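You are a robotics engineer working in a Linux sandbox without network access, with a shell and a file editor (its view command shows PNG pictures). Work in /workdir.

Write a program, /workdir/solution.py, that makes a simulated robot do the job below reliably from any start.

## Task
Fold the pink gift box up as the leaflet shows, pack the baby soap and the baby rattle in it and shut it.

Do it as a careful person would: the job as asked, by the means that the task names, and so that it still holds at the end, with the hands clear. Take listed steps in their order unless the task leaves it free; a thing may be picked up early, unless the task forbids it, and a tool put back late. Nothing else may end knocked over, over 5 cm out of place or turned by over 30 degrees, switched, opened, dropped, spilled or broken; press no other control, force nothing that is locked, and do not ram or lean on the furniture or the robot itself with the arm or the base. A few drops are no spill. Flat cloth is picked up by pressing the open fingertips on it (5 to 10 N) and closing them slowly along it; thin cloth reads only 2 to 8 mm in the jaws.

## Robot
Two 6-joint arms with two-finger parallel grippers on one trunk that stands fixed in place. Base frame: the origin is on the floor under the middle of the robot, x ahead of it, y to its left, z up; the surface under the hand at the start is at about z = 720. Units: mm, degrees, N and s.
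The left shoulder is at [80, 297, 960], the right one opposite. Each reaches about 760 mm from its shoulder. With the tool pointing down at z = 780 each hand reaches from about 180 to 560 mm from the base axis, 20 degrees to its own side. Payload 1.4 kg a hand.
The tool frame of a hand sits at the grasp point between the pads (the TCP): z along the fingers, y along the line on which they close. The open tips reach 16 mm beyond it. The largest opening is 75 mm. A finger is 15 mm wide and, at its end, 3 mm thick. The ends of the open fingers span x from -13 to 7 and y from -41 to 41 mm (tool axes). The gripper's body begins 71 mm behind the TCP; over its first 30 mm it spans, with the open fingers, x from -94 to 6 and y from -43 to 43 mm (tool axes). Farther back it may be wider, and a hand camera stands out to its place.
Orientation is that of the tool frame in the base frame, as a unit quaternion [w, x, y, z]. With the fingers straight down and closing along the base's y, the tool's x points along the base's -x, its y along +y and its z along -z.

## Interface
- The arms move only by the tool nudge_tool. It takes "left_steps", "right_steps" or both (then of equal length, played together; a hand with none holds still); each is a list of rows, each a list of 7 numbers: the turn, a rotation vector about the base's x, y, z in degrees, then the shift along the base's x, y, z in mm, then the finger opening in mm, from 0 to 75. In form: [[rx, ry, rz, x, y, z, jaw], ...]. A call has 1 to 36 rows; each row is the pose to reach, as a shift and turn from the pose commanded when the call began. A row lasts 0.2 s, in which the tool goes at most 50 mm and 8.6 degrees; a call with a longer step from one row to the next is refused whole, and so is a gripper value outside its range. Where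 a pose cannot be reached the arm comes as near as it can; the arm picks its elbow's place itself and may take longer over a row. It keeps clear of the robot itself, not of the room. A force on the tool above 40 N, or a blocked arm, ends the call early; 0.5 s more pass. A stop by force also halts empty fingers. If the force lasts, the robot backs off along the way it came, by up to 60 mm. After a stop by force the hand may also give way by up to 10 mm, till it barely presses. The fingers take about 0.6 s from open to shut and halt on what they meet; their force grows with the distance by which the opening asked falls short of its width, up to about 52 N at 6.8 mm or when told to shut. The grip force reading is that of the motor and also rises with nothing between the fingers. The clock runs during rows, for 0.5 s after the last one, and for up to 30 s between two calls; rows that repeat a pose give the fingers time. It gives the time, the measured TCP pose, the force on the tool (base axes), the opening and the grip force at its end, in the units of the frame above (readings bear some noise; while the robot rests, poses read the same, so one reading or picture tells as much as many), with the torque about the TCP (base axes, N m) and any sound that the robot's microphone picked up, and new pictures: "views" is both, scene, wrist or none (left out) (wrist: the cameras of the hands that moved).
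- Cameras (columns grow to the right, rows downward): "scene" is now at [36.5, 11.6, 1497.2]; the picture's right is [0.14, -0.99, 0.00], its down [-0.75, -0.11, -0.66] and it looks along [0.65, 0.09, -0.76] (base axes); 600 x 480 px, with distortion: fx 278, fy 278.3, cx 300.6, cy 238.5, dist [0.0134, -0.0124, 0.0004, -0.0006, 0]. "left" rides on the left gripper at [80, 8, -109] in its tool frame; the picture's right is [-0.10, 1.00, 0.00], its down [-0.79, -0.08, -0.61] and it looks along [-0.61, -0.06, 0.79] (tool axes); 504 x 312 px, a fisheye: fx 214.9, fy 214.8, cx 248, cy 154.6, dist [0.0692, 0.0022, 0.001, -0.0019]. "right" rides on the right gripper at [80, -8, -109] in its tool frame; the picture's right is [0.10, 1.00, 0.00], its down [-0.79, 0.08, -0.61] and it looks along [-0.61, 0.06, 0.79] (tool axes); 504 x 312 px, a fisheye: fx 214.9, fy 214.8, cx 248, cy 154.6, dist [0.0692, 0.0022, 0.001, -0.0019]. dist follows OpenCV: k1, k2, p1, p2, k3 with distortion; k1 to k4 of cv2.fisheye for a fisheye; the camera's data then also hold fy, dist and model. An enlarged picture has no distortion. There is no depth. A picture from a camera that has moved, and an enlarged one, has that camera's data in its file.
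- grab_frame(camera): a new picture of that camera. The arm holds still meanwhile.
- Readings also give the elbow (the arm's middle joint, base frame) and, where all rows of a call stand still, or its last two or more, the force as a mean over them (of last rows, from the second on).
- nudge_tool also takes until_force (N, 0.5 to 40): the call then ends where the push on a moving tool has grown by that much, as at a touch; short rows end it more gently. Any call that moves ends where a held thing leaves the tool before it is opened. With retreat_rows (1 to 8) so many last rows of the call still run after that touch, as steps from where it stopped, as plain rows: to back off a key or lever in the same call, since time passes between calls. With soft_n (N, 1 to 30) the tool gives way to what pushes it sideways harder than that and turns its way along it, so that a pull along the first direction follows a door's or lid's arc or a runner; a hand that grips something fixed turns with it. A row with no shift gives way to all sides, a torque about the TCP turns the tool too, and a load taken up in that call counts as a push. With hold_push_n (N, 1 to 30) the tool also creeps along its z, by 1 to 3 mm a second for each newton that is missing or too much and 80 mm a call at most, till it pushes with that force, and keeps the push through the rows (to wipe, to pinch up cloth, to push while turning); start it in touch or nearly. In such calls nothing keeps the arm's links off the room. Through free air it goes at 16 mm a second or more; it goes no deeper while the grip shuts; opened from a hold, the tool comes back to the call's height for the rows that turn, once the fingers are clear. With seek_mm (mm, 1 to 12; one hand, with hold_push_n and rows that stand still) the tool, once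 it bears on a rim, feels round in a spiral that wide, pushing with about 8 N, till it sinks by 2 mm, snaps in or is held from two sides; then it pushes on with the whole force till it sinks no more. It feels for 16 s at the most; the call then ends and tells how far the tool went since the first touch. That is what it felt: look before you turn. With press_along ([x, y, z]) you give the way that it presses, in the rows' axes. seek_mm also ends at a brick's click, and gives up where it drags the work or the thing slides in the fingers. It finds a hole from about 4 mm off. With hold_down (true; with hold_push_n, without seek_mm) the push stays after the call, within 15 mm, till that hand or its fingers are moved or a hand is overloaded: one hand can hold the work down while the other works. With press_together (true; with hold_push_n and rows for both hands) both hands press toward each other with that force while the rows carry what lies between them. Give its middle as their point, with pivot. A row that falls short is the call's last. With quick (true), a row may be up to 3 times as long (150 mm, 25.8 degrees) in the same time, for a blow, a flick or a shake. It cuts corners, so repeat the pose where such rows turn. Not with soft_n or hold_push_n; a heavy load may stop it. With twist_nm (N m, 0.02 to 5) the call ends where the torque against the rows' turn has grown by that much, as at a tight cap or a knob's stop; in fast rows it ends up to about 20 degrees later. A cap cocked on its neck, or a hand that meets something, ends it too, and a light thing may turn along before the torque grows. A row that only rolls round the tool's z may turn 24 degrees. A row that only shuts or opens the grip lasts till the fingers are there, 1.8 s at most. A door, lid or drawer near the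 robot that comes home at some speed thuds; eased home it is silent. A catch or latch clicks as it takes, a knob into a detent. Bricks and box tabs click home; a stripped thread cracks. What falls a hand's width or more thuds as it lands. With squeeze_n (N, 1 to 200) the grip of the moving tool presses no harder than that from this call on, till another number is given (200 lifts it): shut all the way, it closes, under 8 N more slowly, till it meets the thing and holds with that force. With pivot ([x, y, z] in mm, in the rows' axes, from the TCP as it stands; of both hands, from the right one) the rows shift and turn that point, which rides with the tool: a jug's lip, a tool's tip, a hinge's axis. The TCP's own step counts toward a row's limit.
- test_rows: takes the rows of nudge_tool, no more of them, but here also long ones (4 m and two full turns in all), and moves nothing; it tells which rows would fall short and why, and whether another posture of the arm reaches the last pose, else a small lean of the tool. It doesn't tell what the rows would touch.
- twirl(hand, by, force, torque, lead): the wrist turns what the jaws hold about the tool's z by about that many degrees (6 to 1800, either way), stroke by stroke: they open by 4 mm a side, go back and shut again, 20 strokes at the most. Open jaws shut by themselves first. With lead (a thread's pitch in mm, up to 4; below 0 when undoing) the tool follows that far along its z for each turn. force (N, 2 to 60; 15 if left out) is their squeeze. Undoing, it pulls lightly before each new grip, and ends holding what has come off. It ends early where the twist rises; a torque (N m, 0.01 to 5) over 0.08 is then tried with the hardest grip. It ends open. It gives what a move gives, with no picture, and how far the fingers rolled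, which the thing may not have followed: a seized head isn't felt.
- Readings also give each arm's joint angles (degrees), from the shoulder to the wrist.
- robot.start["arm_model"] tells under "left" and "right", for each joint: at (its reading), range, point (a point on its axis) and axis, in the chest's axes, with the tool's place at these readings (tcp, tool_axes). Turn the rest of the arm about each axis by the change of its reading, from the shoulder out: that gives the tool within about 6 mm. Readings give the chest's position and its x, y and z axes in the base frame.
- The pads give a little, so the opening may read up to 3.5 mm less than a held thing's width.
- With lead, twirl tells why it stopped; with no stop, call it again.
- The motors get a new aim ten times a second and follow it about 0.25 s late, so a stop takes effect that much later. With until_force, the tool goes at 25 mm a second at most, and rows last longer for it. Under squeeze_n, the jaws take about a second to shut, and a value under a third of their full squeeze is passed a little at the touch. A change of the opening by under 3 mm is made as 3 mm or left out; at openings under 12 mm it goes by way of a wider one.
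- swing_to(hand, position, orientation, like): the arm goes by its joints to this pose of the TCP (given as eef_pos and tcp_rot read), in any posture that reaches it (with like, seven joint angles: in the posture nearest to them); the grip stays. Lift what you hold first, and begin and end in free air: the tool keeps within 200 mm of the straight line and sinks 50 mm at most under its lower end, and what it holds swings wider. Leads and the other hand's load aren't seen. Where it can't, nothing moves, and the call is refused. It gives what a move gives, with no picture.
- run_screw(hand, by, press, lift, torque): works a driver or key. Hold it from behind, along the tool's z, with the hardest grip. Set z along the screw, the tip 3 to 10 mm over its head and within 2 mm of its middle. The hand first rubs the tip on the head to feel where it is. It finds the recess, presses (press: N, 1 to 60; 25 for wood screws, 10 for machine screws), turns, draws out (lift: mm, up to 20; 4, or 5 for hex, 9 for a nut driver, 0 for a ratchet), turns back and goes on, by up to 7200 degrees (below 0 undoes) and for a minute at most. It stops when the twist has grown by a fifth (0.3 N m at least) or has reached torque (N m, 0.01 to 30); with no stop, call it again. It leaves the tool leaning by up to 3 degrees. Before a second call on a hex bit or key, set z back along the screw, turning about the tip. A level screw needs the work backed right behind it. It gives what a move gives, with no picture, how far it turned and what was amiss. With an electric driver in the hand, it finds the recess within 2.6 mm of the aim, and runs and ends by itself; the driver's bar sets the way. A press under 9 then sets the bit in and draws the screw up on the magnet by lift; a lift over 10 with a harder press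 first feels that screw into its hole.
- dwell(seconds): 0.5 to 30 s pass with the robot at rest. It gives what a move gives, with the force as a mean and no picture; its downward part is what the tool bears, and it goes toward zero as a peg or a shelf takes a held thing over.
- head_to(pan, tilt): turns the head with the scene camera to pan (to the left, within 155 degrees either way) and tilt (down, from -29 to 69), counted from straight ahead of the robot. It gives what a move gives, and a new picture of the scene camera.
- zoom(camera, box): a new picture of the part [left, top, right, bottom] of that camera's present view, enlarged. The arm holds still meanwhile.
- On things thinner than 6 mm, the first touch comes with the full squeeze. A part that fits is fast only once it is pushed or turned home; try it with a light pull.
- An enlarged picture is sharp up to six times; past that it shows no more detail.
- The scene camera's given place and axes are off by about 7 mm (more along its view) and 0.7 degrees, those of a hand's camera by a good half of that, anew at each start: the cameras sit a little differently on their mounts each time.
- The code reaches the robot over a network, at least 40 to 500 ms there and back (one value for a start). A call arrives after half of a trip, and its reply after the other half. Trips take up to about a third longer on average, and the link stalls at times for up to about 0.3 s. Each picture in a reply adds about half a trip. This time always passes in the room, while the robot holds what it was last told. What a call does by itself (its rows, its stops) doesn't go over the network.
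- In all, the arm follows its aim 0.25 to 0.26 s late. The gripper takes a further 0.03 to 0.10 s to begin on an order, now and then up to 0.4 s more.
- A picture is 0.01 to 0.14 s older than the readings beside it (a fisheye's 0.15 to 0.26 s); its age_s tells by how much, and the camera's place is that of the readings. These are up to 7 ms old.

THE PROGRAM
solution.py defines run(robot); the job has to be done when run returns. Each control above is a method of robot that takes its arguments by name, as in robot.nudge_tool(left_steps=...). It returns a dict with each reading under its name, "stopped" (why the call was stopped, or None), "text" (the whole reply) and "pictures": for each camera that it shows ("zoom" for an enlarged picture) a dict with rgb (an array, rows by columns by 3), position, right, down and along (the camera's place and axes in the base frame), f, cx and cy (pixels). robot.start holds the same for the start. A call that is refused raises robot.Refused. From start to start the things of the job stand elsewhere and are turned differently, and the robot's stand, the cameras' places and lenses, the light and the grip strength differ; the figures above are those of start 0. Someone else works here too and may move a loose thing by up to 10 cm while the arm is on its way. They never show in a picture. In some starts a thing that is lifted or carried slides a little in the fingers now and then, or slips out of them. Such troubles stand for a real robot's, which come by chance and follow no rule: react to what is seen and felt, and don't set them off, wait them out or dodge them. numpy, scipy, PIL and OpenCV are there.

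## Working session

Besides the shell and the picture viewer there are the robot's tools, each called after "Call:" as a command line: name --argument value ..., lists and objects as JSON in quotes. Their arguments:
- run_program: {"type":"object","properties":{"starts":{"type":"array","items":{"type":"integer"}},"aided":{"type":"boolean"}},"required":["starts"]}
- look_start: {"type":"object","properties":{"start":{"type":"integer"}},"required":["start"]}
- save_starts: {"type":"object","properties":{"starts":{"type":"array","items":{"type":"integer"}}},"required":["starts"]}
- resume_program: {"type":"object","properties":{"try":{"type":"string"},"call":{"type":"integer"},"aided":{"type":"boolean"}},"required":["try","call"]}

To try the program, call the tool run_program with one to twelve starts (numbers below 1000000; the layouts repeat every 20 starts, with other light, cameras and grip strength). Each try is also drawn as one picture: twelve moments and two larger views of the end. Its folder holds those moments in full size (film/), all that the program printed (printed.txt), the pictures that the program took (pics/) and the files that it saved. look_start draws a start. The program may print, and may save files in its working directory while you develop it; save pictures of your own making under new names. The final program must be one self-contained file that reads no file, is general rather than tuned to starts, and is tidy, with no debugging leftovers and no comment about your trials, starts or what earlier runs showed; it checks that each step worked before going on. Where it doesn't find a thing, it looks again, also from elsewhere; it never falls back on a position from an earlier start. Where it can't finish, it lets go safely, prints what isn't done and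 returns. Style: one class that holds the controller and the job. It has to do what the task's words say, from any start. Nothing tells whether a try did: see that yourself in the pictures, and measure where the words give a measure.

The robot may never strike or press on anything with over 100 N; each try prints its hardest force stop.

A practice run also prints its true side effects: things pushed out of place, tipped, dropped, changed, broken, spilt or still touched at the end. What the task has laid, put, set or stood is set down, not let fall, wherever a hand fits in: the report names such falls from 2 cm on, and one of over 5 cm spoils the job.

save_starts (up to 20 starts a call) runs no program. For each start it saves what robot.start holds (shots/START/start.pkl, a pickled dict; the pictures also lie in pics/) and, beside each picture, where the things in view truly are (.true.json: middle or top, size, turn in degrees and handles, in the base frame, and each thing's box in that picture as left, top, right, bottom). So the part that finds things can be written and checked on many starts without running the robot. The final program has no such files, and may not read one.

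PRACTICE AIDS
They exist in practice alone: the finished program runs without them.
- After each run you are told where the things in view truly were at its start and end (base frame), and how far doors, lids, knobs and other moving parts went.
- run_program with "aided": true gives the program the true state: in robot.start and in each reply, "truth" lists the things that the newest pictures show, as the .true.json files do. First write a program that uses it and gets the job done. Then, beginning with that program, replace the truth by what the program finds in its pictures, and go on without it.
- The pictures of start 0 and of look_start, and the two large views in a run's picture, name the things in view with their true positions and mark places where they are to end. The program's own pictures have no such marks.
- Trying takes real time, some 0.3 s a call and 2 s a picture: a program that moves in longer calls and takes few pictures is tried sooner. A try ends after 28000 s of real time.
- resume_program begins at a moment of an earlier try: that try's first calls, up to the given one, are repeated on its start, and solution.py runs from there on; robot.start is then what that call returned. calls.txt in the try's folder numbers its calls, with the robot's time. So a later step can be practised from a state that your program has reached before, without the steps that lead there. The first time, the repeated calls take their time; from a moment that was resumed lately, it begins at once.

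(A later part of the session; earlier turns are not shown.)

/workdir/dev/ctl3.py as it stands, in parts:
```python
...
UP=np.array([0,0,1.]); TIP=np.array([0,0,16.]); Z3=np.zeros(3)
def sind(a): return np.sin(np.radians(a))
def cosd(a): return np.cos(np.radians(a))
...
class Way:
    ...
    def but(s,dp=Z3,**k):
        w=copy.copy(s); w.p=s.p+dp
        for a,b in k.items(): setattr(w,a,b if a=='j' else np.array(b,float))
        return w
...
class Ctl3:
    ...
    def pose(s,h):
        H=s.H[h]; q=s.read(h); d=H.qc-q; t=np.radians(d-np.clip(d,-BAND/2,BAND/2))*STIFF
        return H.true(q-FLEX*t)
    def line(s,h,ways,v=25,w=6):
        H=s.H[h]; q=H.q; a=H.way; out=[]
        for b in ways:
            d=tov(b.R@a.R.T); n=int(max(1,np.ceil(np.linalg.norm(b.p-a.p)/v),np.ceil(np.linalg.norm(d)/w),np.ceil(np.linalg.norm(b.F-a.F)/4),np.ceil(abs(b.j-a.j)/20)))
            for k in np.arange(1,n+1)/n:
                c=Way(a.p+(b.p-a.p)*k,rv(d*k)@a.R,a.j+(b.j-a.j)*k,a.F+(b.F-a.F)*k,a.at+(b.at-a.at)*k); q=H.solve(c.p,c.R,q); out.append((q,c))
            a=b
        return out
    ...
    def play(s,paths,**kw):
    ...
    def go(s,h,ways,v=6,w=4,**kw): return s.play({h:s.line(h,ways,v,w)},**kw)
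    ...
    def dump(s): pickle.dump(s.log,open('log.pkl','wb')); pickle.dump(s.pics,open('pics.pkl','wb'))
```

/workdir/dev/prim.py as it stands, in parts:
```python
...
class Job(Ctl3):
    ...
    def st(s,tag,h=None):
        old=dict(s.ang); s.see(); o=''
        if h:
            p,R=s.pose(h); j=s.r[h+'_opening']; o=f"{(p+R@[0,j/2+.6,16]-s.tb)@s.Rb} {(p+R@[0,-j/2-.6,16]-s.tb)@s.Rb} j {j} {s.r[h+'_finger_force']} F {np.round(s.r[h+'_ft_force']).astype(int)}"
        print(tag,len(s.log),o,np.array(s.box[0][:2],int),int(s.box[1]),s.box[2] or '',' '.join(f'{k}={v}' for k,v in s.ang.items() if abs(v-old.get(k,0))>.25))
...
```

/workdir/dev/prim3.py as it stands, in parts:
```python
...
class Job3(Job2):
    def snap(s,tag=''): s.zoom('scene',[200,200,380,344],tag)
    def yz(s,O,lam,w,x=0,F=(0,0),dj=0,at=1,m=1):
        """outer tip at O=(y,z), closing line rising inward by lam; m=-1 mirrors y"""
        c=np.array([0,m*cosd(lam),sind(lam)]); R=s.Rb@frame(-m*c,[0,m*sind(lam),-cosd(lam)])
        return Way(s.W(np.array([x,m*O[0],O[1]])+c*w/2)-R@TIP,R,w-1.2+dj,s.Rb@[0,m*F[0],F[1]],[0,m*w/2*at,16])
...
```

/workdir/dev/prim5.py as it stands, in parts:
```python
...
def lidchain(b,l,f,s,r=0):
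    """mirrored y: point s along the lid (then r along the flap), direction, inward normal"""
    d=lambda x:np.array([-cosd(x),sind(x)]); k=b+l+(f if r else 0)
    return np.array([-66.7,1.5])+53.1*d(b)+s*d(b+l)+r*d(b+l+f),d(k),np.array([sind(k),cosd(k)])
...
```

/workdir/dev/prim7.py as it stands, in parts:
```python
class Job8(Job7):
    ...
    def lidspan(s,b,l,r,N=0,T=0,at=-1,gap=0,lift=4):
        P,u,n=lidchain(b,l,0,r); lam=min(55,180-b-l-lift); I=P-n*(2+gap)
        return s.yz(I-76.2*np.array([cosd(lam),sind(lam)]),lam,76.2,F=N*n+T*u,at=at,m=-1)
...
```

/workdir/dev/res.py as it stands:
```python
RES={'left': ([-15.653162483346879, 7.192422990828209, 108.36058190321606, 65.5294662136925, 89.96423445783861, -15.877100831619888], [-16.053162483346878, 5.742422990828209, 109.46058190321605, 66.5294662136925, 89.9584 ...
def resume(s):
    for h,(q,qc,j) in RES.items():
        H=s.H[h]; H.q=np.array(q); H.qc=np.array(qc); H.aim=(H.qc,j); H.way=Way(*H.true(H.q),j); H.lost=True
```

```bash
cd /workdir; cat dev/prim5.py dev/prim6.py dev/prim7.py dev/e19.py
```

```text
def chain(a,t,i,r):
    d=lambda x:np.array([-cosd(x),sind(x)]); k=a+t+i
    return np.array([-66.7,1.5])+53.2*d(a)+6.7*d(a+t)+r*d(k),d(k),np.array([sind(k),cosd(k)])
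class Job5(Job4):
    def push_over(s,h):
        t0,i0=s.ang['top'],s.ang['inner']; one=lambda O,F=(0,0),lam=45:s.yz(O,lam,46.2,F=F)
        E=chain(0,t0,i0,51.1)[0]
        def row(a,t,i,lap,F,lam=45):
            P,u,n=chain(a,t,i,51.1)
            if a+t+i<45: u=np.array([-cosd(45),sind(45)]); n=np.array([sind(45),cosd(45)])
            O=P-lap*u-2*n; O[1]=max(O[1],5); return one(O,F*n,lam)
        s.fly(h,one((E[0]-25,70))); s.go(h,[one((E[0]-15,7))],v=15); s.go(h,[one((E[0]-5,5)),row(0,t0,i0,12,.5)],v=4); s.st('under',h)
        s.go(h,[row(a,t0,i0,l,F) for a,l,F in((8,14,2),(16,17,2.5),(30,22,3))]); s.st('30',h); s.snap()
        s.go(h,[row(a,t0,i0,26,3.3) for a in(45,60,75,90)]); s.st('up',h); s.snap()
        for ts in((0,15,30),(45,60),(75,90)):
            s.go(h,[row(90,t0+t*(90-t0)/90,i0,26,9) for t in ts]); s.st(('top',ts[-1]),h)
        s.snap()
        s.go(h,[row(90,90,i0+15,26,9)]*3); s.st('more',h)
        s.go(h,[row(90,70,i0,26,5),row(90,45,i0,26,2),row(70,45,i0,26,1),row(45,45,i0,26,0),row(30,45,i0,26,0)],v=10); s.st('rest',h); s.snap()
    def roll_over(s,h):
        one=lambda O,F=(0,0):s.yz(O,45,76.2,F=F)
        s.go(h,[one((-140,60))],v=15); s.go(h,[one((-118,22)),one((-100,24),(2,1)),one((-92,29),(3,2)),one((-80,36),(5,2)),one((-69,40),(7,0))]); s.st('up',h)
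        def two(I,zo,F,dj=0):
            d=np.array(I)-(-68.2,zo); return s.yz((-68.2,zo),np.degrees(np.arctan2(d[1],d[0])),np.linalg.norm(d),F=F,dj=dj)
        s.go(h,[two((-26,72),36,(6.5,0)),two((-27,57),36,(4,-3))],squeeze_n=45); s.st('90',h)
        s.go(h,[two((-27,43),34,(3,-5)),two((-30,26),26,(3,-6))]); s.st('135',h)
        s.go(h,[two((-33,16),16,(3,-5)),two((-36,10),10,(3,-4))]); s.st('150',h)
        s.go(h,[two((-44,9),9,(2,-3))]); s.st('160',h)
        s.go(h,[two((-57,9),9,(2,-2),-9)]*2,squeeze_n=200); s.st('180',h)
        s.go(h,[two((-58,10),10,(2,0),-9)]*2,squeeze_n=8); s.st('light',h)
        s.go(h,[two((-53,10),10,(0,0),4)]*2); s.st('open',h)
        s.go(h,[two((-53,10),10,(0,0),4).but(UP*80)],v=15); s.st('away',h)
def lidchain(b,l,f,s,r=0):
    """mirrored y: point s along the lid (then r along the flap), direction, inward normal"""
    d=lambda x:np.array([-cosd(x),sind(x)]); k=b+l+(f if r else 0)
    return np.array([-66.7,1.5])+53.1*d(b)+s*d(b+l)+r*d(b+l+f),d(k),np.array([sind(k),cosd(k)])
class Job6(Job5):
    def clamp(s,h):
        w=lambda z,j,**k:s.yz((-63.3-j/2,z),0,j,**k)
        s.fly(h,w(85,36)); s.go(h,[w(22,36)],v=15); s.go(h,[w(22,10,dj=-9)]*2,squeeze_n=40)
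        s.go(h,[w(22,10,dj=-9,F=(0,-10)).but(at=[0,-45,16])]); s.st('clamp',h)
    def unclamp(s,h):
        w=s.H[h].way.but(F=Z3); s.go(h,[w,w,w.but(j=36)]); s.go(h,[w.but(UP*70,j=36)],v=15)
    def lift_lid(s,h):
        f=s.ang['flap']
        def row(b,w,dz=0,F=0):
            P,u,n=lidchain(b,0,min(f-b*.1,114-b),122.8,20+dz); return s.yz(P-n*w/2,max(-24,90-b*.9-f),w,F=F*lidchain(b,0,0,0)[2],at=0,m=-1)
        s.fly(h,row(0,35,60)); s.go(h,[row(0,35),row(0,2.4),row(0,2.4)],v=12,squeeze_n=25); s.st('gripped',h)
        s.go(h,[row(b,2.4,F=2) for b in (10,20,30,38,38,38)],v=10); s.st('lifted',h); s.snap()
        s.go(h,[row(b,2.4) for b in (28,14)]+[row(14,35),row(14,35,45)],v=12); s.st('rest',h)
    def lidpush(s,b,l,r,N,V=0,H=0,lam=55,gap=0):
        P,u,n=lidchain(b,l,0,r); w=5.2
        if b+l<54:
            P=lidchain(b,l,0,122.8)[0]; u=np.array([-cosd(54),sind(54)]); P=P-u*(122.8-r); m=np.array([sind(54),cosd(54)])
        else: m=n
        I=P-m*(3+gap); return s.yz(I-w*np.array([cosd(lam),sind(lam)]),lam,w,F=N*n+[H,-V],at=0,m=-1)
    def raise_back(s,h):
        b0=s.ang['back']; l=s.ang['lid']
        s.fly(h,s.lidpush(b0,l,90,0,gap=45).but(UP*50)); s.go(h,[s.lidpush(b0,l,90,0,gap=25),s.lidpush(b0,l,90,0)],v=12); s.st('under',h)
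        s.go(h,[s.lidpush(b,l,90,2.2) for b in (b0+8,40,55)],v=10); s.st('55',h)
        s.go(h,[s.lidpush(b,l,85,2.5) for b in (65,75,85,90)]+[s.lidpush(90,l+8,85,3)],v=10); s.st('up',h); s.snap()
        s.r=s.robot.dwell(seconds=5)
        s.go(h,[s.lidpush(b,l,85,N) for b,N in((80,1.5),(65,.5),(54,0))]+[s.lidpush(54,l,85,0,gap=40)],v=12); s.st('rest',h)
    def backstop(s,h):
        w=s.yz((-112,0),46,61); s.fly(h,w.but(UP*60+s.Rb@[0,-15,0])); s.go(h,[w.but(UP*8)],v=15); s.go(h,[w,w.but(F=-UP*13)],v=3); s.st('stop',h)
    def shut(s,h):
        b0=s.ang['back']; l=s.ang['lid']; r=60
        s.go(h,[s.lidpush(max(b0,54),l,r,0,gap=25),s.lidpush(max(b0,54),l,r,0)],v=12)
        s.go(h,[s.lidpush(b,l,r,(b-50)/13,V=(b-50)/25) for b in (65,75,85,90)]); s.st('up',h); s.snap()
        for ls in ((15,30),(40,50),(60,68),(75,82),(90,)):
            s.go(h,[s.lidpush(90,k,r,5.5,V=2*cosd(k),H=2*sind(k),lam=55-k/4) for k in ls]); s.st(('lid',ls[-1]),h); s.snap()
        s.go(h,[s.lidpush(90,90,r,18,H=2,lam=32)]); s.st('press',h)
        s.go(h,[s.lidpush(90,90,r,0,lam=32),s.lidpush(90,90,r,0,lam=32).but(UP*70)],v=10); s.st('off',h); s.snap()
class Job7(Job6):
    def lift_lid(s,h):
        f=s.ang['flap']
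        def row(b,w,dz=0,F=0):
            P,u,n=lidchain(b,0,min(f-b*.1,121-b),122.8,20+dz); return s.yz(P-n*w/2,max(-31,90-b*.9-f),w,F=F*lidchain(b,0,0,0)[2],at=0,m=-1)
        s.fly(h,row(0,35,60)); s.go(h,[row(0,35),row(0,2.4),row(0,2.4)],v=12,squeeze_n=25); s.st('gripped',h)
        s.go(h,[row(b,2.4,F=1.2) for b in (10,20,30,38,38,38,38,38)],v=10); s.st('lifted',h); s.snap()
        s.go(h,[row(b,2.4) for b in (28,14)]+[row(14,35),row(14,35,45)],v=12); s.st('rest',h)
        s.go(h,[s.yz((-290,120),10,5.2,m=-1)],v=20)
    def wedge(s,b,l,lap,N,gap=0,lam=55):
        u=np.array([-cosd(54),sind(54)]); m=np.array([sind(54),cosd(54)]); w=5.2
        I=lidchain(b,l,0,122.8)[0]-u*lap-m*3+[-gap,0]; I[1]=max(I[1],8.5)
        return s.yz(I-w*np.array([cosd(lam),sind(lam)]),lam,w,F=N*m,at=0,m=-1)
    def raise_back(s,h):
        b0=s.ang['back']; l=s.ang['lid']
        s.fly(h,s.wedge(b0,l,16,0,gap=45).but(UP*50)); s.go(h,[s.wedge(b0,l,16,0,gap=25),s.wedge(b0,l,16,0)],v=8); s.st('under',h)
        s.go(h,[s.wedge(b,l,lap,N) for b,lap,N in ((b0+6,20,1),(b0+14,26,1.4),(40,33,1.6),(54,33,1.8))],v=8); s.st('55',h)
        s.go(h,[s.lidpush(b,l,85,2.2) for b in (65,75,85,90)]+[s.lidpush(90,l+8,85,2.6)],v=10); s.st('up',h); s.snap()
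        s.r=s.robot.dwell(seconds=5)
        s.go(h,[s.lidpush(b,l,85,N) for b,N in((80,1.5),(65,.5),(54,0))]+[s.lidpush(54,l,85,0,gap=40)],v=12); s.st('rest',h)
    def backstop(s,h):
        w=s.yz((-69,45.5),62,14,at=-1); out=s.Rb@[0,-1,0]
        s.fly(h,w.but(UP*45+out*35)); s.go(h,[w.but(UP*6+out*20)],v=15); s.go(h,[w.but(UP*6),w.but(UP*6),w,w.but(F=-UP*22-out*4)],v=3); s.st('stop',h)
    def shut(s,h):
        b0=s.ang['back']; l=s.ang['lid']; r=72
        s.go(h,[s.lidpush(max(b0,54),l,r,0,gap=35),s.lidpush(max(b0,54),l,r,0)],v=12)
        s.go('left',[s.H['left'].way.but(F=s.Rb@[0,7,-22])])
        s.go(h,[s.lidpush(b,k,r,N) for b,k,N in ((65,5,1),(75,10,1.5),(85,16,2),(90,22,2.4))]); s.st('up',h); s.snap()
        for ls in ((30,40),(50,60),(68,),(75,),(82,),(90,)):
            s.go(h,[s.lidpush(90,k,r+(k-22)*.45,3,V=-2*cosd(k),H=2*sind(k),lam=55-k/4) for k in ls]); s.st(('lid',ls[-1]),h); s.snap()
        s.go(h,[s.lidpush(90,90,103,18,H=2,lam=32)]); s.st('press',h)
        s.go(h,[s.lidpush(90,90,103,0,lam=32),s.lidpush(90,90,103,0,lam=32).but(UP*70)],v=10); s.st('off',h); s.snap()
class Job8(Job7):
    def raise_lid(s,h,lean=-8):
        f=s.ang['flap']
        def row(b,w,dz=0,F=0):
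            lam=max(lean,90-b-f); P,u,n=lidchain(b,0,90-b-lam,122.8,22+dz); w=s.yz(P-n*w/2,lam,w,F=F*lidchain(b,0,0,0)[2],at=0,m=-1); R=w.R@Ry(-18); return w.but((w.R-R)@TIP,R=R)
        s.fly(h,row(0,35,45)); s.go(h,[row(0,35),row(0,2.4),row(0,2.4)],v=12,squeeze_n=25); s.st('gripped',h)
        s.go(h,[row(b,2.4,F=.7+b/90) for b in (10,20,30,40,50,60,70,80,88,88)],v=16,w=6); s.st('lifted',h); s.snap()
        s.r=s.robot.dwell(seconds=4)
        s.go(h,[row(b,2.4) for b in (75,60,44)]+[row(44,35),row(44,35,50)],v=16,w=6); s.st('rest',h)
    def raise_lid(s,h):
        f=s.ang['flap']
        def row(b,w,dz=0,F=0):
            lam=max(-18,90-b-f); P,u,n=lidchain(b,0,90-b-lam,122.8,22+dz); return s.yz(P-n*w/2,lam,w,F=F*lidchain(b,0,0,0)[2],at=0,m=-1)
        s.fly(h,row(0,35,45)); s.go(h,[row(0,35),row(0,2.4),row(0,2.4)],v=12,squeeze_n=25); s.st('gripped',h)
        s.go(h,[row(b,2.4,F=.7+b/90) for b in (10,20,30,40,50,50,50,50)],v=16,w=6); s.st('lifted',h)
        s.go(h,[row(b,2.4) for b in (35,20)]+[row(20,35),row(20,35,45)],v=16,w=6); s.st('rest',h)
        s.go(h,[s.yz((-290,140),20,5.2,m=-1)],v=20)
    def backstop(s,h):
        w=s.yz((-71,45.5),62,14,at=-1); out=s.Rb@[0,-1,0]
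        s.fly(h,w.but(UP*45+out*35)); s.go(h,[w.but(UP*6+out*20)],v=15); s.go(h,[w.but(UP*6),w.but(UP*6),w,w.but(F=-UP*22-out*4)],v=3); s.st('stop',h)
    def lidspan(s,b,l,r,N=0,T=0,at=-1,gap=0,lift=4):
        P,u,n=lidchain(b,l,0,r); lam=min(55,180-b-l-lift); I=P-n*(2+gap)
        return s.yz(I-76.2*np.array([cosd(lam),sind(lam)]),lam,76.2,F=N*n+T*u,at=at,m=-1)
    def shut(s):
        L,R='left','right'; l=s.ang['lid']; f0=s.ang['flap']
        def both(a,b): s.play({L:s.line(L,a,99,99),R:s.line(R,b,99,99)})
        s.fly(R,s.lidspan(54,l,72,gap=45)); s.go(R,[s.lidspan(54,l,72)],v=12)
        s.go(L,[s.H[L].way.but(F=s.Rb@[0,7,-22])])
        s.go(R,[s.lidspan(b,k,72,N) for b,k,N in ((65,5,1),(75,10,1.5),(85,16,2),(90,22,2.4))]); s.st('up',R)
        s.go(R,[s.lidspan(90,k,72+(k-22)*.25,3,T=1) for k in (30,40,50,58)]); s.st('58',R)
        p,Q=s.pose(R); rear=(p+Q@[0,-38.1,16]-s.tb)@s.Rb; r0=(66.7-rear[1])*sind(58)+(rear[2]-54.7)*cosd(58); print('r0',r0)
        r=81+np.clip(11-r0,-5,15)
        s.go(R,[s.lidspan(90,61,r,3,T=1),s.lidspan(90,63,r,3,T=1,lift=0)]); s.st('63',R)
        pin=lambda l,k:s.lidspan(90,l,87,13+9*k,-4+3*k,.75,lift=0)
        s.go(R,[s.lidspan(90,63,r,8,0,.5,lift=0),pin(63,0)]); s.st('pinned',R); s.snap()
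        def tuck(l,f,gap=0):
            P,u,n=lidchain(90,l,f,122.8,32); P=P*[-1,1]; n=n*[-1,1]; c=np.array([cosd(68),sind(68)]); k=l+f-90; psi=min(k+31,92)
            F=.23*np.clip(f-f0,0,.4*f+9)/cosd(psi-k)*np.array([sind(psi),-cosd(psi)])
            return s.yz(P-n*2-2.6*c-gap*np.array([sind(68),-cosd(68)]),68,5.2,F=F,at=0)
        w=s.H[L].way; out=s.Rb@[0,-1,0]
        s.go(L,[w.but(F=s.Rb@[0,4,-12]),w.but(F=Z3),w.but(UP*12+out*45,F=Z3),w.but(UP*55+out*50,F=Z3),tuck(63,f0,20),tuck(63,f0,4)],v=12); s.st('ready',L); s.snap()
        fs=np.linspace(f0,103,13)
        both([tuck(63,f) for f in fs[:7]],[pin(63,k) for k in np.linspace(0,.5,7)]); s.st('half',L)
        both([tuck(63,f) for f in fs[7:]],[pin(63,k) for k in np.linspace(.5,1,7)[1:]]); s.st('bent',L); s.st('',R); s.snap()
        ls=np.linspace(63,72,7)[1:]
        both([tuck(k,104.5) for k in ls],[pin(k,1-(k-63)/25) for k in ls]); s.st('down',L); s.snap()
        both([tuck(72,100,3).but(F=tuck(72,100).F*k) for k in (.7,.4,.1)]+[tuck(72,100,g).but(UP*g*.4,F=Z3) for g in (12,25,45)],[pin(72,k) for k in (.4,.2,0,0,0,0)]); s.st('in',R); s.snap()
        s.go(R,[pin(k,0).but(at=[0,0,16]) for k in (78,84,90)]); s.st('90',R)
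        s.go(R,[s.lidspan(90,92,87,20,0,-.5,lift=0)]); s.st('press',R)
        s.go(R,[s.lidspan(90,90,87,lift=0),s.lidspan(90,90,87,lift=0,gap=70)],v=10); s.st('off',R); s.snap()
def run(robot):
    s=Job8(robot)
    try: job(s,robot)
    finally: s.dump()
def job(s,robot):
    def rest(tag): s.fly('right',s.park('right')); s.fly('left',s.park('left')); s.snap(); s.st(tag)
    resume(s); s.st('start'); s.go('right',[s.H['right'].way.but(UP*60)],v=15)
    s.fold('right',(0,242.6),(0,1),43.6,1,['flap'],stages=1,on=107,hold=7); s.go('right',[s.H['right'].way.but(UP*70)],v=15); rest('flap')
    s.clamp('left'); s.raise_lid('right'); s.raise_back('right'); s.unclamp('left'); rest('open')
    s.backstop('left'); s.shut(); rest('end')
    for i in range(4): s.r=robot.dwell(seconds=10); s.st('wait')
```

```bash
cd /workdir; cat runs/040_start0/printed.txt | tail -60; cat runs/040_start0/calls.txt | tail -50 | cut -c1-150; cat dev/mkres.py; cat dev/model.py; cat dev/fit0.py
```

```text
start 0  [356  55] 174  
sq 5 [  7.6 214.4   1.6] [  7.8 283.5  -0.2] j 67.9 9.9 F [-2 -3 30] [356  55] 174  
('  phi', 36) 6 [  6.8 213.9   4.6] [  5.6 253.6  32.9] j 47.6 0.1 F [-4 -1 25] [356  55] 174  flap=91.7
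on 7 [  7.2 214.9   5.3] [  6.3 246.3  28.4] j 37.8 0.1 F [-4 -3 28] [356  55] 174  flap=104.7
held 7 [  7.8 214.7   5.6] [  6.8 246.1  28.7] j 37.8 0.1 F [-2 -4 28] [356  55] 174  
open 8 [ -2.1 212.5  12. ] [ -2.1 287.9  22.3] j 74.9 0.1 F [ 0 -1 -3] [356  55] 174  flap=60.8
flap 11  [356  55] 174  
clamp 15 [  3.3 -68.4  18.9] [  3.4 -58.2  18.9] j 9.0 37.3 F [ 2 -1 13] [356  53] 174  inner=97.3 top=83.1
gripped 17 [  7.1 251.   17.7] [  7.1 254.   16. ] j 2.3 26.8 F [ 0 -2  4] [356  53] 174  flap=59.2
lifted 18 [  2.8 173.1 154.4] [  2.7 176.5 155.5] j 2.3 27.0 F [-5 -5 -2] [357  54] 174 1 flap=54.4 lid=12.2 back=40.3 earBL=86.4 inner=96.9 top=83.6 front=90.4
rest 19 [ -4.6 223.9 132.6] [ -4.7 258.1 126.7] j 33.5 0.0 F [ 0  0 -2] [356  54] 174  flap=60.3 lid=0.2 back=14.0 front=89.9
under 22 [  3.4 230.9  28.9] [  3.4 234.6  23.8] j 5.1 0.1 F [ 2 -2 -3] [356  54] 174  
55 23 [  2.1 150.9 119.2] [  2.  154.4 113.9] j 5.1 0.2 F [-1 -1 -3] [356  54] 174  lid=9.1 back=49.9 earBL=87.2 front=90.4
up 24 [  1.4  54.6 140.8] [  1.3  58.2 135.6] j 5.1 0.2 F [-4 -3  2] [356  54] 174  back=89.8 earBL=89.6 earBR=89.6 front=90.1
rest 25 [  0.9 182.1  85.8] [  1.  185.8  80.6] j 5.1 0.1 F [-4  2  1] [356  54] 174  lid=0.7 back=44.0 earBL=86.7 earBR=88.6
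open 29  [362  54] 177  inner=95.7 top=83.5 front=89.5
stop 32 [  3.7 -69.1  44.9] [  3.5 -62.1  58.8] j 14.4 9.5 F [-2  4 25] [361  53] 177  back=43.6 front=90.5
up 36 [  0.3  42.4 119.8] [ 0.6 86.  57.5] j 74.9 0.0 F [-3 -4  4] [361  53] 177  lid=19.1 back=90.5 earBL=90.0 earBR=90.1
58 37 [-0.9 -5.7 99. ] [-1.8 60.6 61.6] j 74.9 0.0 F [-5 -3  2] [361  53] 177  lid=57.5
r0 8.80653083171541
63 38 [-1.4 -8.4 92.6] [-1.2 59.3 57.8] j 74.9 0.1 F [ 2 -1  7] [361  53] 177  lid=62.2
pinned 39 [-1.1 -8.5 91.5] [-0.6 59.5 57.5] j 74.9 0.1 F [-3 -5 14] [361  53] 177  lid=62.7
ready 40 [  2.9 -76.   91.1] [  2.9 -73.9  96.2] j 4.3 0.0 F [ 4  2 -3] [361  53] 177  flap=61.2 lid=63.2 front=89.5
half 41 [  4.8 -60.   80.7] [  4.8 -58.   85.8] j 4.3 0.3 F [0 3 2] [361  53] 177  flap=84.6 lid=67.1
bent 42 [  3.5 -50.5  92.5] [  3.3 -49.   97.3] j 3.9 0.0 F [ 1 12  6] [361  53] 177  flap=87.4 lid=70.3 back=88.9 earBL=89.6 earBR=89.6
 42 [-0.3 -8.8 90.5] [ 0.2 59.9 57.7] j 74.9 0.1 F [ -2 -11  24] [361  53] 177  
down 43 [  3.8 -48.1  92.1] [  3.5 -46.9  97.1] j 3.9 0.1 F [-6 11  9] [361  53] 177  flap=84.2 lid=74.0 back=85.5 earBR=89.3
in 44 [ -1.2 -11.5  77.6] [-1.2 61.2 56.5] j 74.5 0.0 F [-1 -3 15] [362  52] 177  flap=61.3 lid=79.5 back=88.1
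90 45 [ -1.7 -15.4  58.8] [-2.2 60.7 58.5] j 74.9 0.0 F [-2 -2 15] [362  52] 177  flap=5.5 lid=90.6 wingR=91.7 back=87.5
press 46 [ -1.3 -16.8  52.9] [-1.7 59.3 55.6] j 74.9 0.1 F [-2 -4 22] [362  52] 177  flap=-57.7 lid=94.4 wingL=94.0 wingR=91.3
off 47 [ -2.8 -11.  124.2] [ -2.8  65.1 124.5] j 74.9 0.0 F [-1  0 -3] [362  59] 177  flap=-8.7 lid=59.7 back=82.2 earBL=89.2 earBR=89.1
end 49  [362  59] 177  lid=53.1 back=51.2 earBR=88.5
wait 49  [362  59] 177  
wait 49  [362  59] 177  
wait 49  [362  59] 177  
wait 49  [362  59] 177  
225 595.4 s nudge_tool
226 596.7 s nudge_tool
227 599.2 s nudge_tool
228 603.0 s nudge_tool
229 607.4 s nudge_tool
230 611.1 s nudge_tool
231 612.5 s nudge_tool
232 614.5 s nudge_tool
233 617.6 s nudge_tool
234 621.8 s nudge_tool
235 625.1 s nudge_tool
236 625.2 s zoom
237 631.0 s dwell
238 634.5 s nudge_tool
239 636.6 s nudge_tool
240 638.3 s nudge_tool
241 641.4 s nudge_tool
242 643.8 s nudge_tool
243 644.0 s zoom
244 647.4 s nudge_tool
245 648.7 s nudge_tool
246 652.6 s nudge_tool
247 655.6 s nudge_tool
248 657.1 s nudge_tool
249 658.0 s nudge_tool
250 662.6 s nudge_tool
251 665.3 s nudge_tool
252 666.4 s nudge_tool
253 667.9 s nudge_tool
254 668.0 s zoom
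255 673.4 s nudge_tool
256 673.5 s zoom
257 675.7 s nudge_tool
258 677.6 s nudge_tool
259 677.8 s zoom
260 679.8 s nudge_tool
261 680.0 s zoom
262 682.0 s nudge_tool
263 682.1 s zoom
264 684.1 s nudge_tool
265 685.2 s nudge_tool
266 688.5 s nudge_tool
267 688.7 s zoom
268 692.0 s nudge_tool
269 695.5 s nudge_tool
270 695.7 s zoom
271 706.5 s dwell
272 717.1 s dwell
273 727.8 s dwell
274 738.5 s dwell
# python3 dev/mkres.py RUN CALL -> dev/res.py with the controller state at that call
import sys,glob,pickle,numpy as np
d=glob.glob(f'runs/{sys.argv[1]}_*')[0]; t=[float(l.split()[1]) for l in open(d+'/calls.txt') if l.split()[0]==sys.argv[2]][0]
L=pickle.load(open(d+'/log.pkl','rb')); c,r=min(L,key=lambda e:abs(e[1]['time_s']-t)); print(t,r['time_s'])
open('dev/res.py','w').write('RES='+repr({h:(c[h][0].tolist(),c[h][1].tolist(),r[h+'_opening']) for h in c})+'''
def resume(s):
    for h,(q,qc,j) in RES.items():
        H=s.H[h]; H.q=np.array(q); H.qc=np.array(qc); H.aim=(H.qc,j); H.way=Way(*H.true(H.q),j); H.lost=True
''')
TH=3.0; TABLE=720.
def _mirror(half): return half+[(-x,y) for x,y in half[::-1]]
def _panels():
    P={'base':(None,None,None,[(86.5,-66.7),(86.5,66.7),(-86.5,66.7),(-86.5,-66.7)],[])}
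    for k,sx in (('R',1),('L',-1)):
        P['side'+k]=('base',(86.5*sx,0),(0,-sx),[(86.5*sx,-63.6),(139.8*sx,-63.6),(139.8*sx,63.6),(86.5*sx,63.6)],[1])
        for e,sy in (('F',-1),('B',1)):
            P['ear'+e+k]=('side'+k,(0,63.4*sy),(sy,0),[(x*sx,y*sy) for x,y in ((90,63.4),(90,122.4),(128,122.4),(138,103),(138,63.4))],[0,1,2,3])
    P['front']=('base',(0,-66.7),(-1,0),_mirror([(86.6,-66.7),(88.2,-72),(88.2,-119.9)]),[1,3])
    P['top']=('front',(0,-119.9),(-1,0),_mirror([(83.6,-119.9),(83.3,-126.6)]),[])
    P['inner']=('top',(0,-126.6),(-1,0),_mirror([(83.3,-126.6),(80.6,-177.7),(65,-177.7),(63.5,-180.7),(31.5,-180.7),(30,-177.7)]),[0,1,3,5,7,9,10])
    P['back']=('base',(0,66.7),(1,0),_mirror([(86.4,66.7),(86.4,119.8)]),[0,2])
    P['lid']=('back',(0,119.8),(1,0),_mirror([(82.3,119.8),(82.3,242.6)]),[])
    for k,sx in (('R',1),('L',-1)):
        P['wing'+k]=('lid',(82*sx,0),(0,-sx),[(x*sx,y) for x,y in ((82.3,125.7),(91.9,127.4),(101.2,133.3),(109.8,143.3),(118.4,156.5),(127.3,174.5),(127.3,217.4),(82.3,235.2))],[0,1,2,3,4,5,6])
    P['flap']=('lid',(0,242.6),(1,0),_mirror([(78,242.6),(66.7,286.2)]),[0,1,2])
    return P
PANELS=_panels(); NAMES=list(PANELS)
SLOTS=[[(29.3*s,-62.7),(66*s,-62.7),(66*s,-58),(29.3*s,-58)] for s in (1,-1)]
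def frames(ang):
    """Place of each panel in the box frame: flat point -> R @ point + t."""
    F={}
    for n,(par,piv,ax,_,_) in PANELS.items():
        if par is None: F[n]=(np.eye(3),np.zeros(3)); continue
        R=cv2.Rodrigues(np.array([*ax,0.])*np.radians(ang.get(n,0.)))[0]; p=np.array([*piv,TH/2])
        Rp,tp=F[par]; F[n]=(Rp@R,Rp@(p-R@p)+tp)
    return F
def inside(poly,x,y):
    c=np.zeros(x.shape,bool)
    for (x0,y0),(x1,y1) in zip(poly,poly[1:]+poly[:1]):
        if y0!=y1: c^=((y0>y)!=(y1>y))&(x<x0+(y-y0)*(x1-x0)/(y1-y0))
    return c
def _samples(step=4.):
    out=[]
    def add(n,poly,edges,hole=False):
        a=np.array(poly,float); b=np.roll(a,-1,0); sg=np.sign((a[:,0]*b[:,1]-a[:,1]*b[:,0]).sum())*(-1 if hole else 1)
        for i in edges:
            d=b[i]-a[i]; L=np.linalg.norm(d); d/=L; m=max(1,int(L/step))
            for k in range(m): out.append([NAMES.index(n),*(a[i]+d*L*(k+.5)/m),*d,sg*d[1],-sg*d[0]])
    for n,v in PANELS.items(): add(n,v[3],v[4])
    for s in SLOTS: add('base',s,[0,2],True)
    return np.array(out)
SAMPLES=_samples()
def cast(F,eye,P):
    """Per panel, the ray parameter (1 at P) at which the rays from eye through P meet it; inf where they miss."""
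    T=np.full((len(NAMES),len(P)),np.inf)
    for i,n in enumerate(NAMES):
        R,t=F[n]; e=(eye-t)@R; d=(P-eye)@R
        z=TH if e[2]>TH/2 else 0.
        k=(z-e[2])/np.where(abs(d[:,2])<1e-6,1e-6,d[:,2])
        ok=(k>0)&inside(PANELS[n][3],e[0]+k*d[:,0],e[1]+k*d[:,1])
        if n=='base':
            for s in SLOTS: ok&=~inside(s,e[0]+k*d[:,0],e[1]+k*d[:,1])
        T[i,ok]=k[ok]
    return T
def edge_points(F,eye,S=None):
    """Cut edges on the faces turned to the eye: points, tangents, outward normals, facing."""
    S=SAMPLES if S is None else S
    R=np.array([F[n][0] for n in NAMES]); t=np.array([F[n][1] for n in NAMES]); i=S[:,0].astype(int)
    up=np.einsum('ij,ij->i',eye-t,R[:,:,2])>TH/2
    p=np.c_[S[:,1:3],TH*up[i]]
    P=np.einsum('nij,nj->ni',R[i],p)+t[i]
    return P,np.einsum('nij,nj->ni',R[i][:,:,:2],S[:,3:5]),np.einsum('nij,nj->ni',R[i][:,:,:2],S[:,5:7]),R[i][:,:,2],p
def magenta(rgb):
    f=rgb.astype(np.float32)
    return f[...,0]+f[...,2]-2*f[...,1]
def cam_in(c,R,t):
    """camera c expressed in the frame (R,t)"""
    d=dict(c); d['position']=(c['position']-t)@R
    for k in ('right','down','along'): d[k]=c[k]@R
    return d
def cam_axes(c):
    U,_,V=np.linalg.svd(np.array([c['right'],c['down'],c['along']]).T); return U@V
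def fit_cam(c,Rc,pc,ang={},only=None,radii=(24,16,10,6,4,3,2),draw=None):
    """refine camera pose (Rc,pc in box frame) on the cut edges"""
    M=cv2.GaussianBlur(magenta(c['rgb']),(0,0),0.8); h,w=M.shape
    V=c['rgb'].max(2); dark=cv2.dilate(cv2.morphologyEx((V<85).astype(np.uint8),cv2.MORPH_OPEN,np.ones((5,5),np.uint8)),np.ones((7,7),np.uint8))
    pink=np.percentile(M[M>25],60) if (M>25).sum()>100 else 50
    F=frames(ang); S=SAMPLES if only is None else SAMPLES[np.isin(SAMPLES[:,0],[NAMES.index(n) for n in only])]
    for rad in radii:
        P,T,N,Z,_=edge_points(F,pc,S)
        vis=cast(F,pc,P).min(0)>0.97
        f=lambda X:proj_cam(c,(X-pc)@Rc)
        uv=f(P); tn=f(P+T)-uv; on=f(P+N)-uv; n=np.c_[tn[:,1],-tn[:,0]]; n/=np.linalg.norm(n,axis=1)[:,None]+1e-9; n*=np.sign((n*on).sum(1))[:,None]
        vis&=(((P-pc)@Rc)[:,2]>10)&(uv[:,0]>3)&(uv[:,0]<w-4)&(uv[:,1]>3)&(uv[:,1]<h-4)
        if rad>6: vis&=np.isinf(cast(F,pc,P+N*8).min(0))
        P,uv,n=P[vis],uv[vis],n[vis]
        s=np.arange(-rad-1.5,rad+1.51,.5); g=(uv[:,None]+n[:,None]*s[None,:,None]).astype(np.float32)
        pr=cv2.remap(M,g[...,0],g[...,1],cv2.INTER_LINEAR,borderMode=cv2.BORDER_REPLICATE); dk=cv2.remap(dark,g[...,0],g[...,1],cv2.INTER_NEAREST,borderValue=1)
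        d=(pr[:,:-4]-pr[:,4:])*(dk[:,2:-2]==0); ss=s[2:-2]
        k=(d*(1-.5*(ss/(rad+1))**2)).argmax(1); k=np.clip(k,1,len(ss)-2); I=np.arange(len(k))
        a,b,e=d[I,k-1],d[I,k],d[I,k+1]; off=ss[k]+.5*np.clip(.5*(a-e)/np.minimum(a-2*b+e,-1e-6),-1,1)
        ok=(b>.18*pink)&(a>0)&(e>0)
        P,n,tg=P[ok],n[ok],(uv+n*off[:,None])[ok]
        for it in range(4):
            X=(P-pc)@Rc; r=((proj_cam(c,X)-tg)*n).sum(1)
            J=np.empty((len(r),6))
            for j in range(3):
                e=np.eye(3)[j]
                J[:,j]=((proj_cam(c,X-e*.01)-tg)*n).sum(1)/.01-r/.01
                J[:,3+j]=((proj_cam(c,X-np.cross(e*1e-4,X))-tg)*n).sum(1)/1e-4-r/1e-4
            sc=max(.4,rad/4); W=1/(1+(r/sc)**2)/sc**2
            H=J.T@(J*W[:,None]); dx=-np.linalg.solve(H+np.diag([.01]*3+[200]*3),J.T@(W*r))
            pc=pc+Rc@dx[:3]; Rc=Rc@cv2.Rodrigues(dx[3:])[0]
    if draw is not None:
        im=cv2.resize(c['rgb'][...,::-1],None,fx=2,fy=2,interpolation=cv2.INTER_CUBIC)
        for p in proj_cam(c,(P-pc)@Rc): cv2.circle(im,tuple(int(x) for x in p*2+1),1,(255,0,0),-1)
        draw.append(im)
    return Rc,pc,dict(n=len(r),rms=float(np.median(abs(r))),cov=np.linalg.inv(H+1e-9*np.eye(6)),r=r,P=P)
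```

```bash
cd /workdir; python3 dev/mont.py 040 4 480 ; ls runs/040_start0 runs/040_start0/pics
```

```text
/workdir/runs/040_start0 10
runs/040_start0:
calls.txt
film
film.png
log.pkl
pics
pics.pkl
printed.txt
solution.py

runs/040_start0/pics:
272_zoom.json
272_zoom.png
288_zoom.json
288_zoom.png
295_zoom.json
295_zoom.png
307_zoom.json
307_zoom.png
309_zoom.json
309_zoom.png
312_zoom.json
312_zoom.png
314_zoom.json
314_zoom.png
316_zoom.json
316_zoom.png
320_zoom.json
320_zoom.png
324_zoom.json
324_zoom.png
```

View /workdir/pics/m.png

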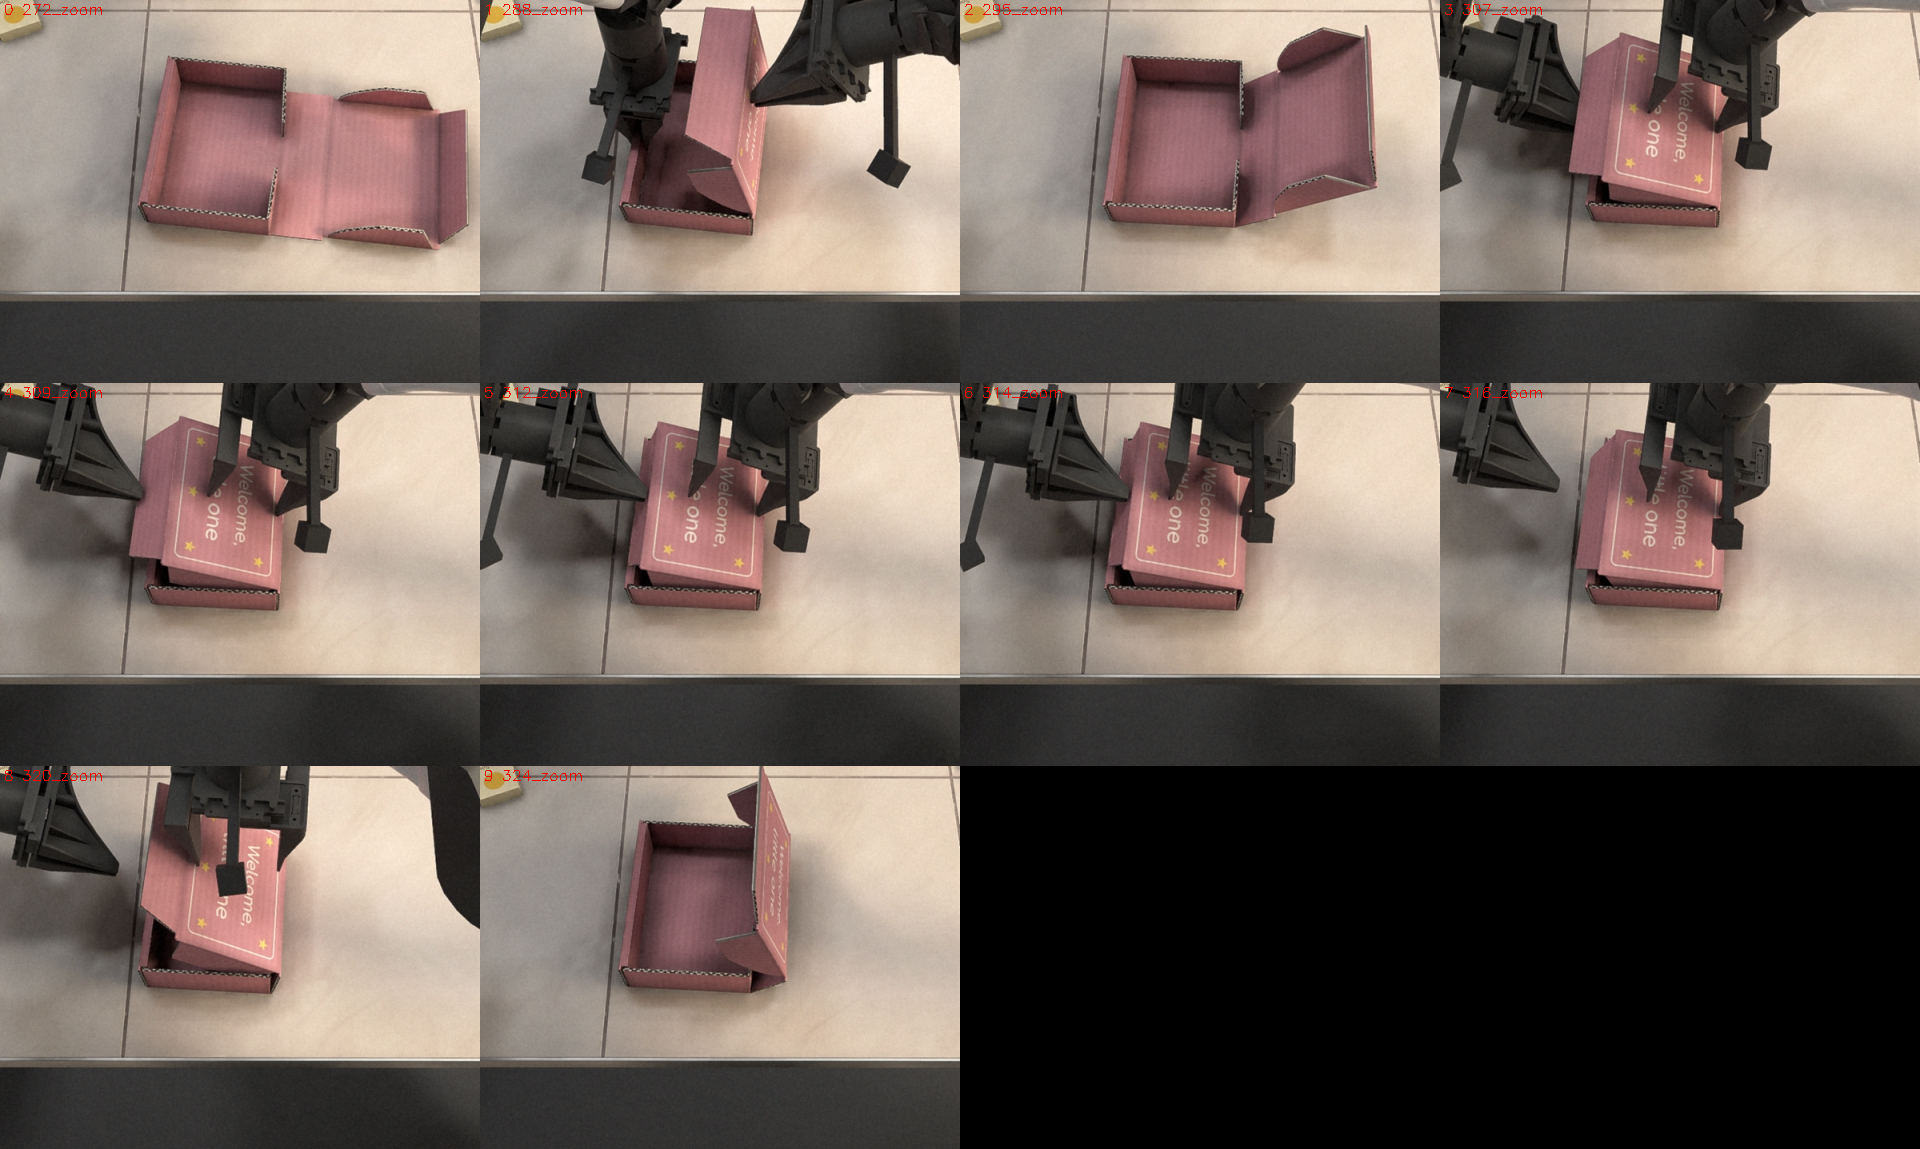

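View /workdir/start0/pics/000_scene.png

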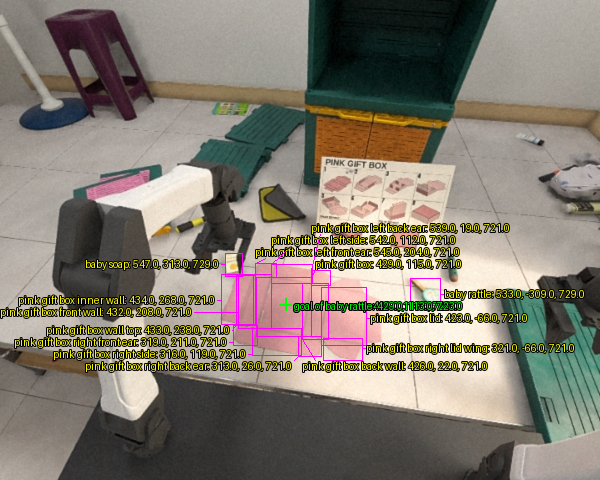

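```bash
cd /workdir; python3 dev/mkres.py 040 251; cat dev/dry.py; cat > dev/prim8.py <<'EOF'
class Job9(Job8):
    def tuck(s,l0=60,rho=36,lam=62):
        L,R='left','right'; f0=s.ang['flap']
        def both(a,b): s.play({L:s.line(L,a,99,99),R:s.line(R,b,99,99)})
        p,Q=s.pose(R); rear=(p+Q@[0,-38.1,16]-s.tb)@s.Rb; r0=(66.7-rear[1])*sind(58)+(rear[2]-54.7)*cosd(58); print('r0',r0)
        r=81+np.clip(8-r0,-5,15)
        s.go(R,[s.lidspan(90,l0,r,3,T=1),s.lidspan(90,l0,r,3,T=1,lift=0)]); s.st('63',R)
        pin=lambda l,N,H=0:s.lidspan(90,l,84,N,H-.45*N*0,1-2*(2.2/max(N,3)),lift=0)
        s.go(R,[s.lidspan(90,l0,r,6,0,0,lift=0),pin(l0,9,-2)]); s.st('pinned',R); s.snap()
        def tuck(l,f,gap=0):
            P,u,n=lidchain(90,l,f,122.8,rho); P=P*[-1,1]; n=n*[-1,1]; c=np.array([cosd(lam),sind(lam)]); k=l+f-90; psi=k+np.interp(f,[f0,80,95,104],[5,14,10,0])
            F=7/rho*np.clip(f-f0,0,.4*f+9)/cosd(psi-k)*np.array([sind(psi),-cosd(psi)])
            return s.yz(P-n*3-np.interp(k-lam,[-8,8],[0,5.2])*c-gap*np.array([sind(lam),-cosd(lam)]),lam,5.2,F=F,at=0)
        w=s.H[L].way; out=s.Rb@[0,-1,0]
        s.go(L,[w.but(F=s.Rb@[0,4,-12]),w.but(F=Z3),w.but(UP*12+out*45,F=Z3),w.but(UP*55+out*50,F=Z3),tuck(l0,f0,20).but(UP*10),tuck(l0,f0).but(UP*4)],v=12); s.st('ready',L); s.snap()
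        load=lambda f:(np.interp(f,[80,104],[9,19]),np.interp(f,[80,104],[-2,-1]))
        for a,b in((f0,75),(75,90),(90,104)):
            fs=np.linspace(a,b,6)[1:]
            both([tuck(l0,f) for f in fs],[pin(l0,*load(f)) for f in fs]); s.st(('f',b),L); s.st('',R)
        s.snap()
        for a,b in((l0,66),(66,72)):
            ls=np.linspace(a,b,5)[1:]
            both([tuck(k,104.5) for k in ls],[pin(k,*load(104)) for k in ls]); s.st(('down',b),L); s.st('',R)
        s.snap()
        both([tuck(72,100,3).but(F=tuck(72,100).F*k) for k in (.7,.4,.1)]+[tuck(72,100,g).but(UP*g*.4,F=Z3) for g in (12,25,45)],[pin(74,*load(f)) for f in (98,90,80,80,80,80)]); s.st('in',R); s.snap()
        if s.ang['flap']<92: return
        s.go(R,[pin(k,13).but(at=[0,0,16]) for k in (78,84,90)]); s.st('90',R)
        s.go(R,[s.lidspan(90,92,87,20,0,-.5,lift=0)]); s.st('press',R)
        s.go(R,[s.lidspan(90,90,87,lift=0),s.lidspan(90,90,87,lift=0,gap=70)],v=10); s.st('off',R); s.snap()
def run(robot):
    s=Job9(robot)
    try: job(s,robot)
    finally: s.dump()
EOF
cat > dev/e20.py <<'EOF'
def job(s,robot):
    resume(s); s.snap(); s.st('start')
    w=s.yz((-71,45.5),62,14,at=-1); s.H['left'].way=w.but(F=s.Rb@[0,7,-22]); s.H['right'].way=s.lidspan(90,58,81,3,T=1)
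    s.tuck()
    for i in range(4): s.r=robot.dwell(seconds=10); s.st('wait')
    s.snap()
EOF
./b.sh dev/base.py dev/st0.py dev/ctl3.py dev/aid.py dev/prim.py dev/prim2.py dev/prim3.py dev/prim4.py dev/prim5.py dev/prim6.py dev/prim7.py dev/prim8.py dev/res.py dev/e20.py; python3 dev/dry.py 361 53 177 61 | tail -20
```

```text
665.3 665.3
# offline dry run of solution.py: kinematic fake robot
import pickle,sys,numpy as np
src=open('/workdir/solution.py').read(); G={}; exec(src,G)
S=pickle.load(open('/workdir/shots/0/start.pkl','rb'))
class Fake:
    def __init__(s):
        s.start=dict(S); s.n=0
        s.start['truth']=[dict(name='pink gift box',centre=[float(a) for a in sys.argv[1:3]]+[721],yaw=float(sys.argv[3]),tilt=0)]+[dict(name='pink gift box '+k,now=float(sys.argv[4])) for k in G['TN']]
        for t in s.start['truth'][1:]:
            if 'ear' in t['name'] or 'top' in t['name'] or t['name'].endswith('lid'): t['now']=0.
            if 'back wall' in t['name'] or 'inner' in t['name']: t['now']=20.
        s.start['stopped']=None; s.start['text']='time_s'; s.start['left_opening']=s.start['right_opening']=67.
    def __getattr__(s,k):
        def f(**kw): s.n+=1; return dict(s.start,pictures={})
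        return f
G['Job'].st=lambda *a,**k:None; G['Job'].dump=lambda s:None
r=Fake(); G['run'](r); print('ok',r.n)
r0 -287.6664013870394
ok 20
```

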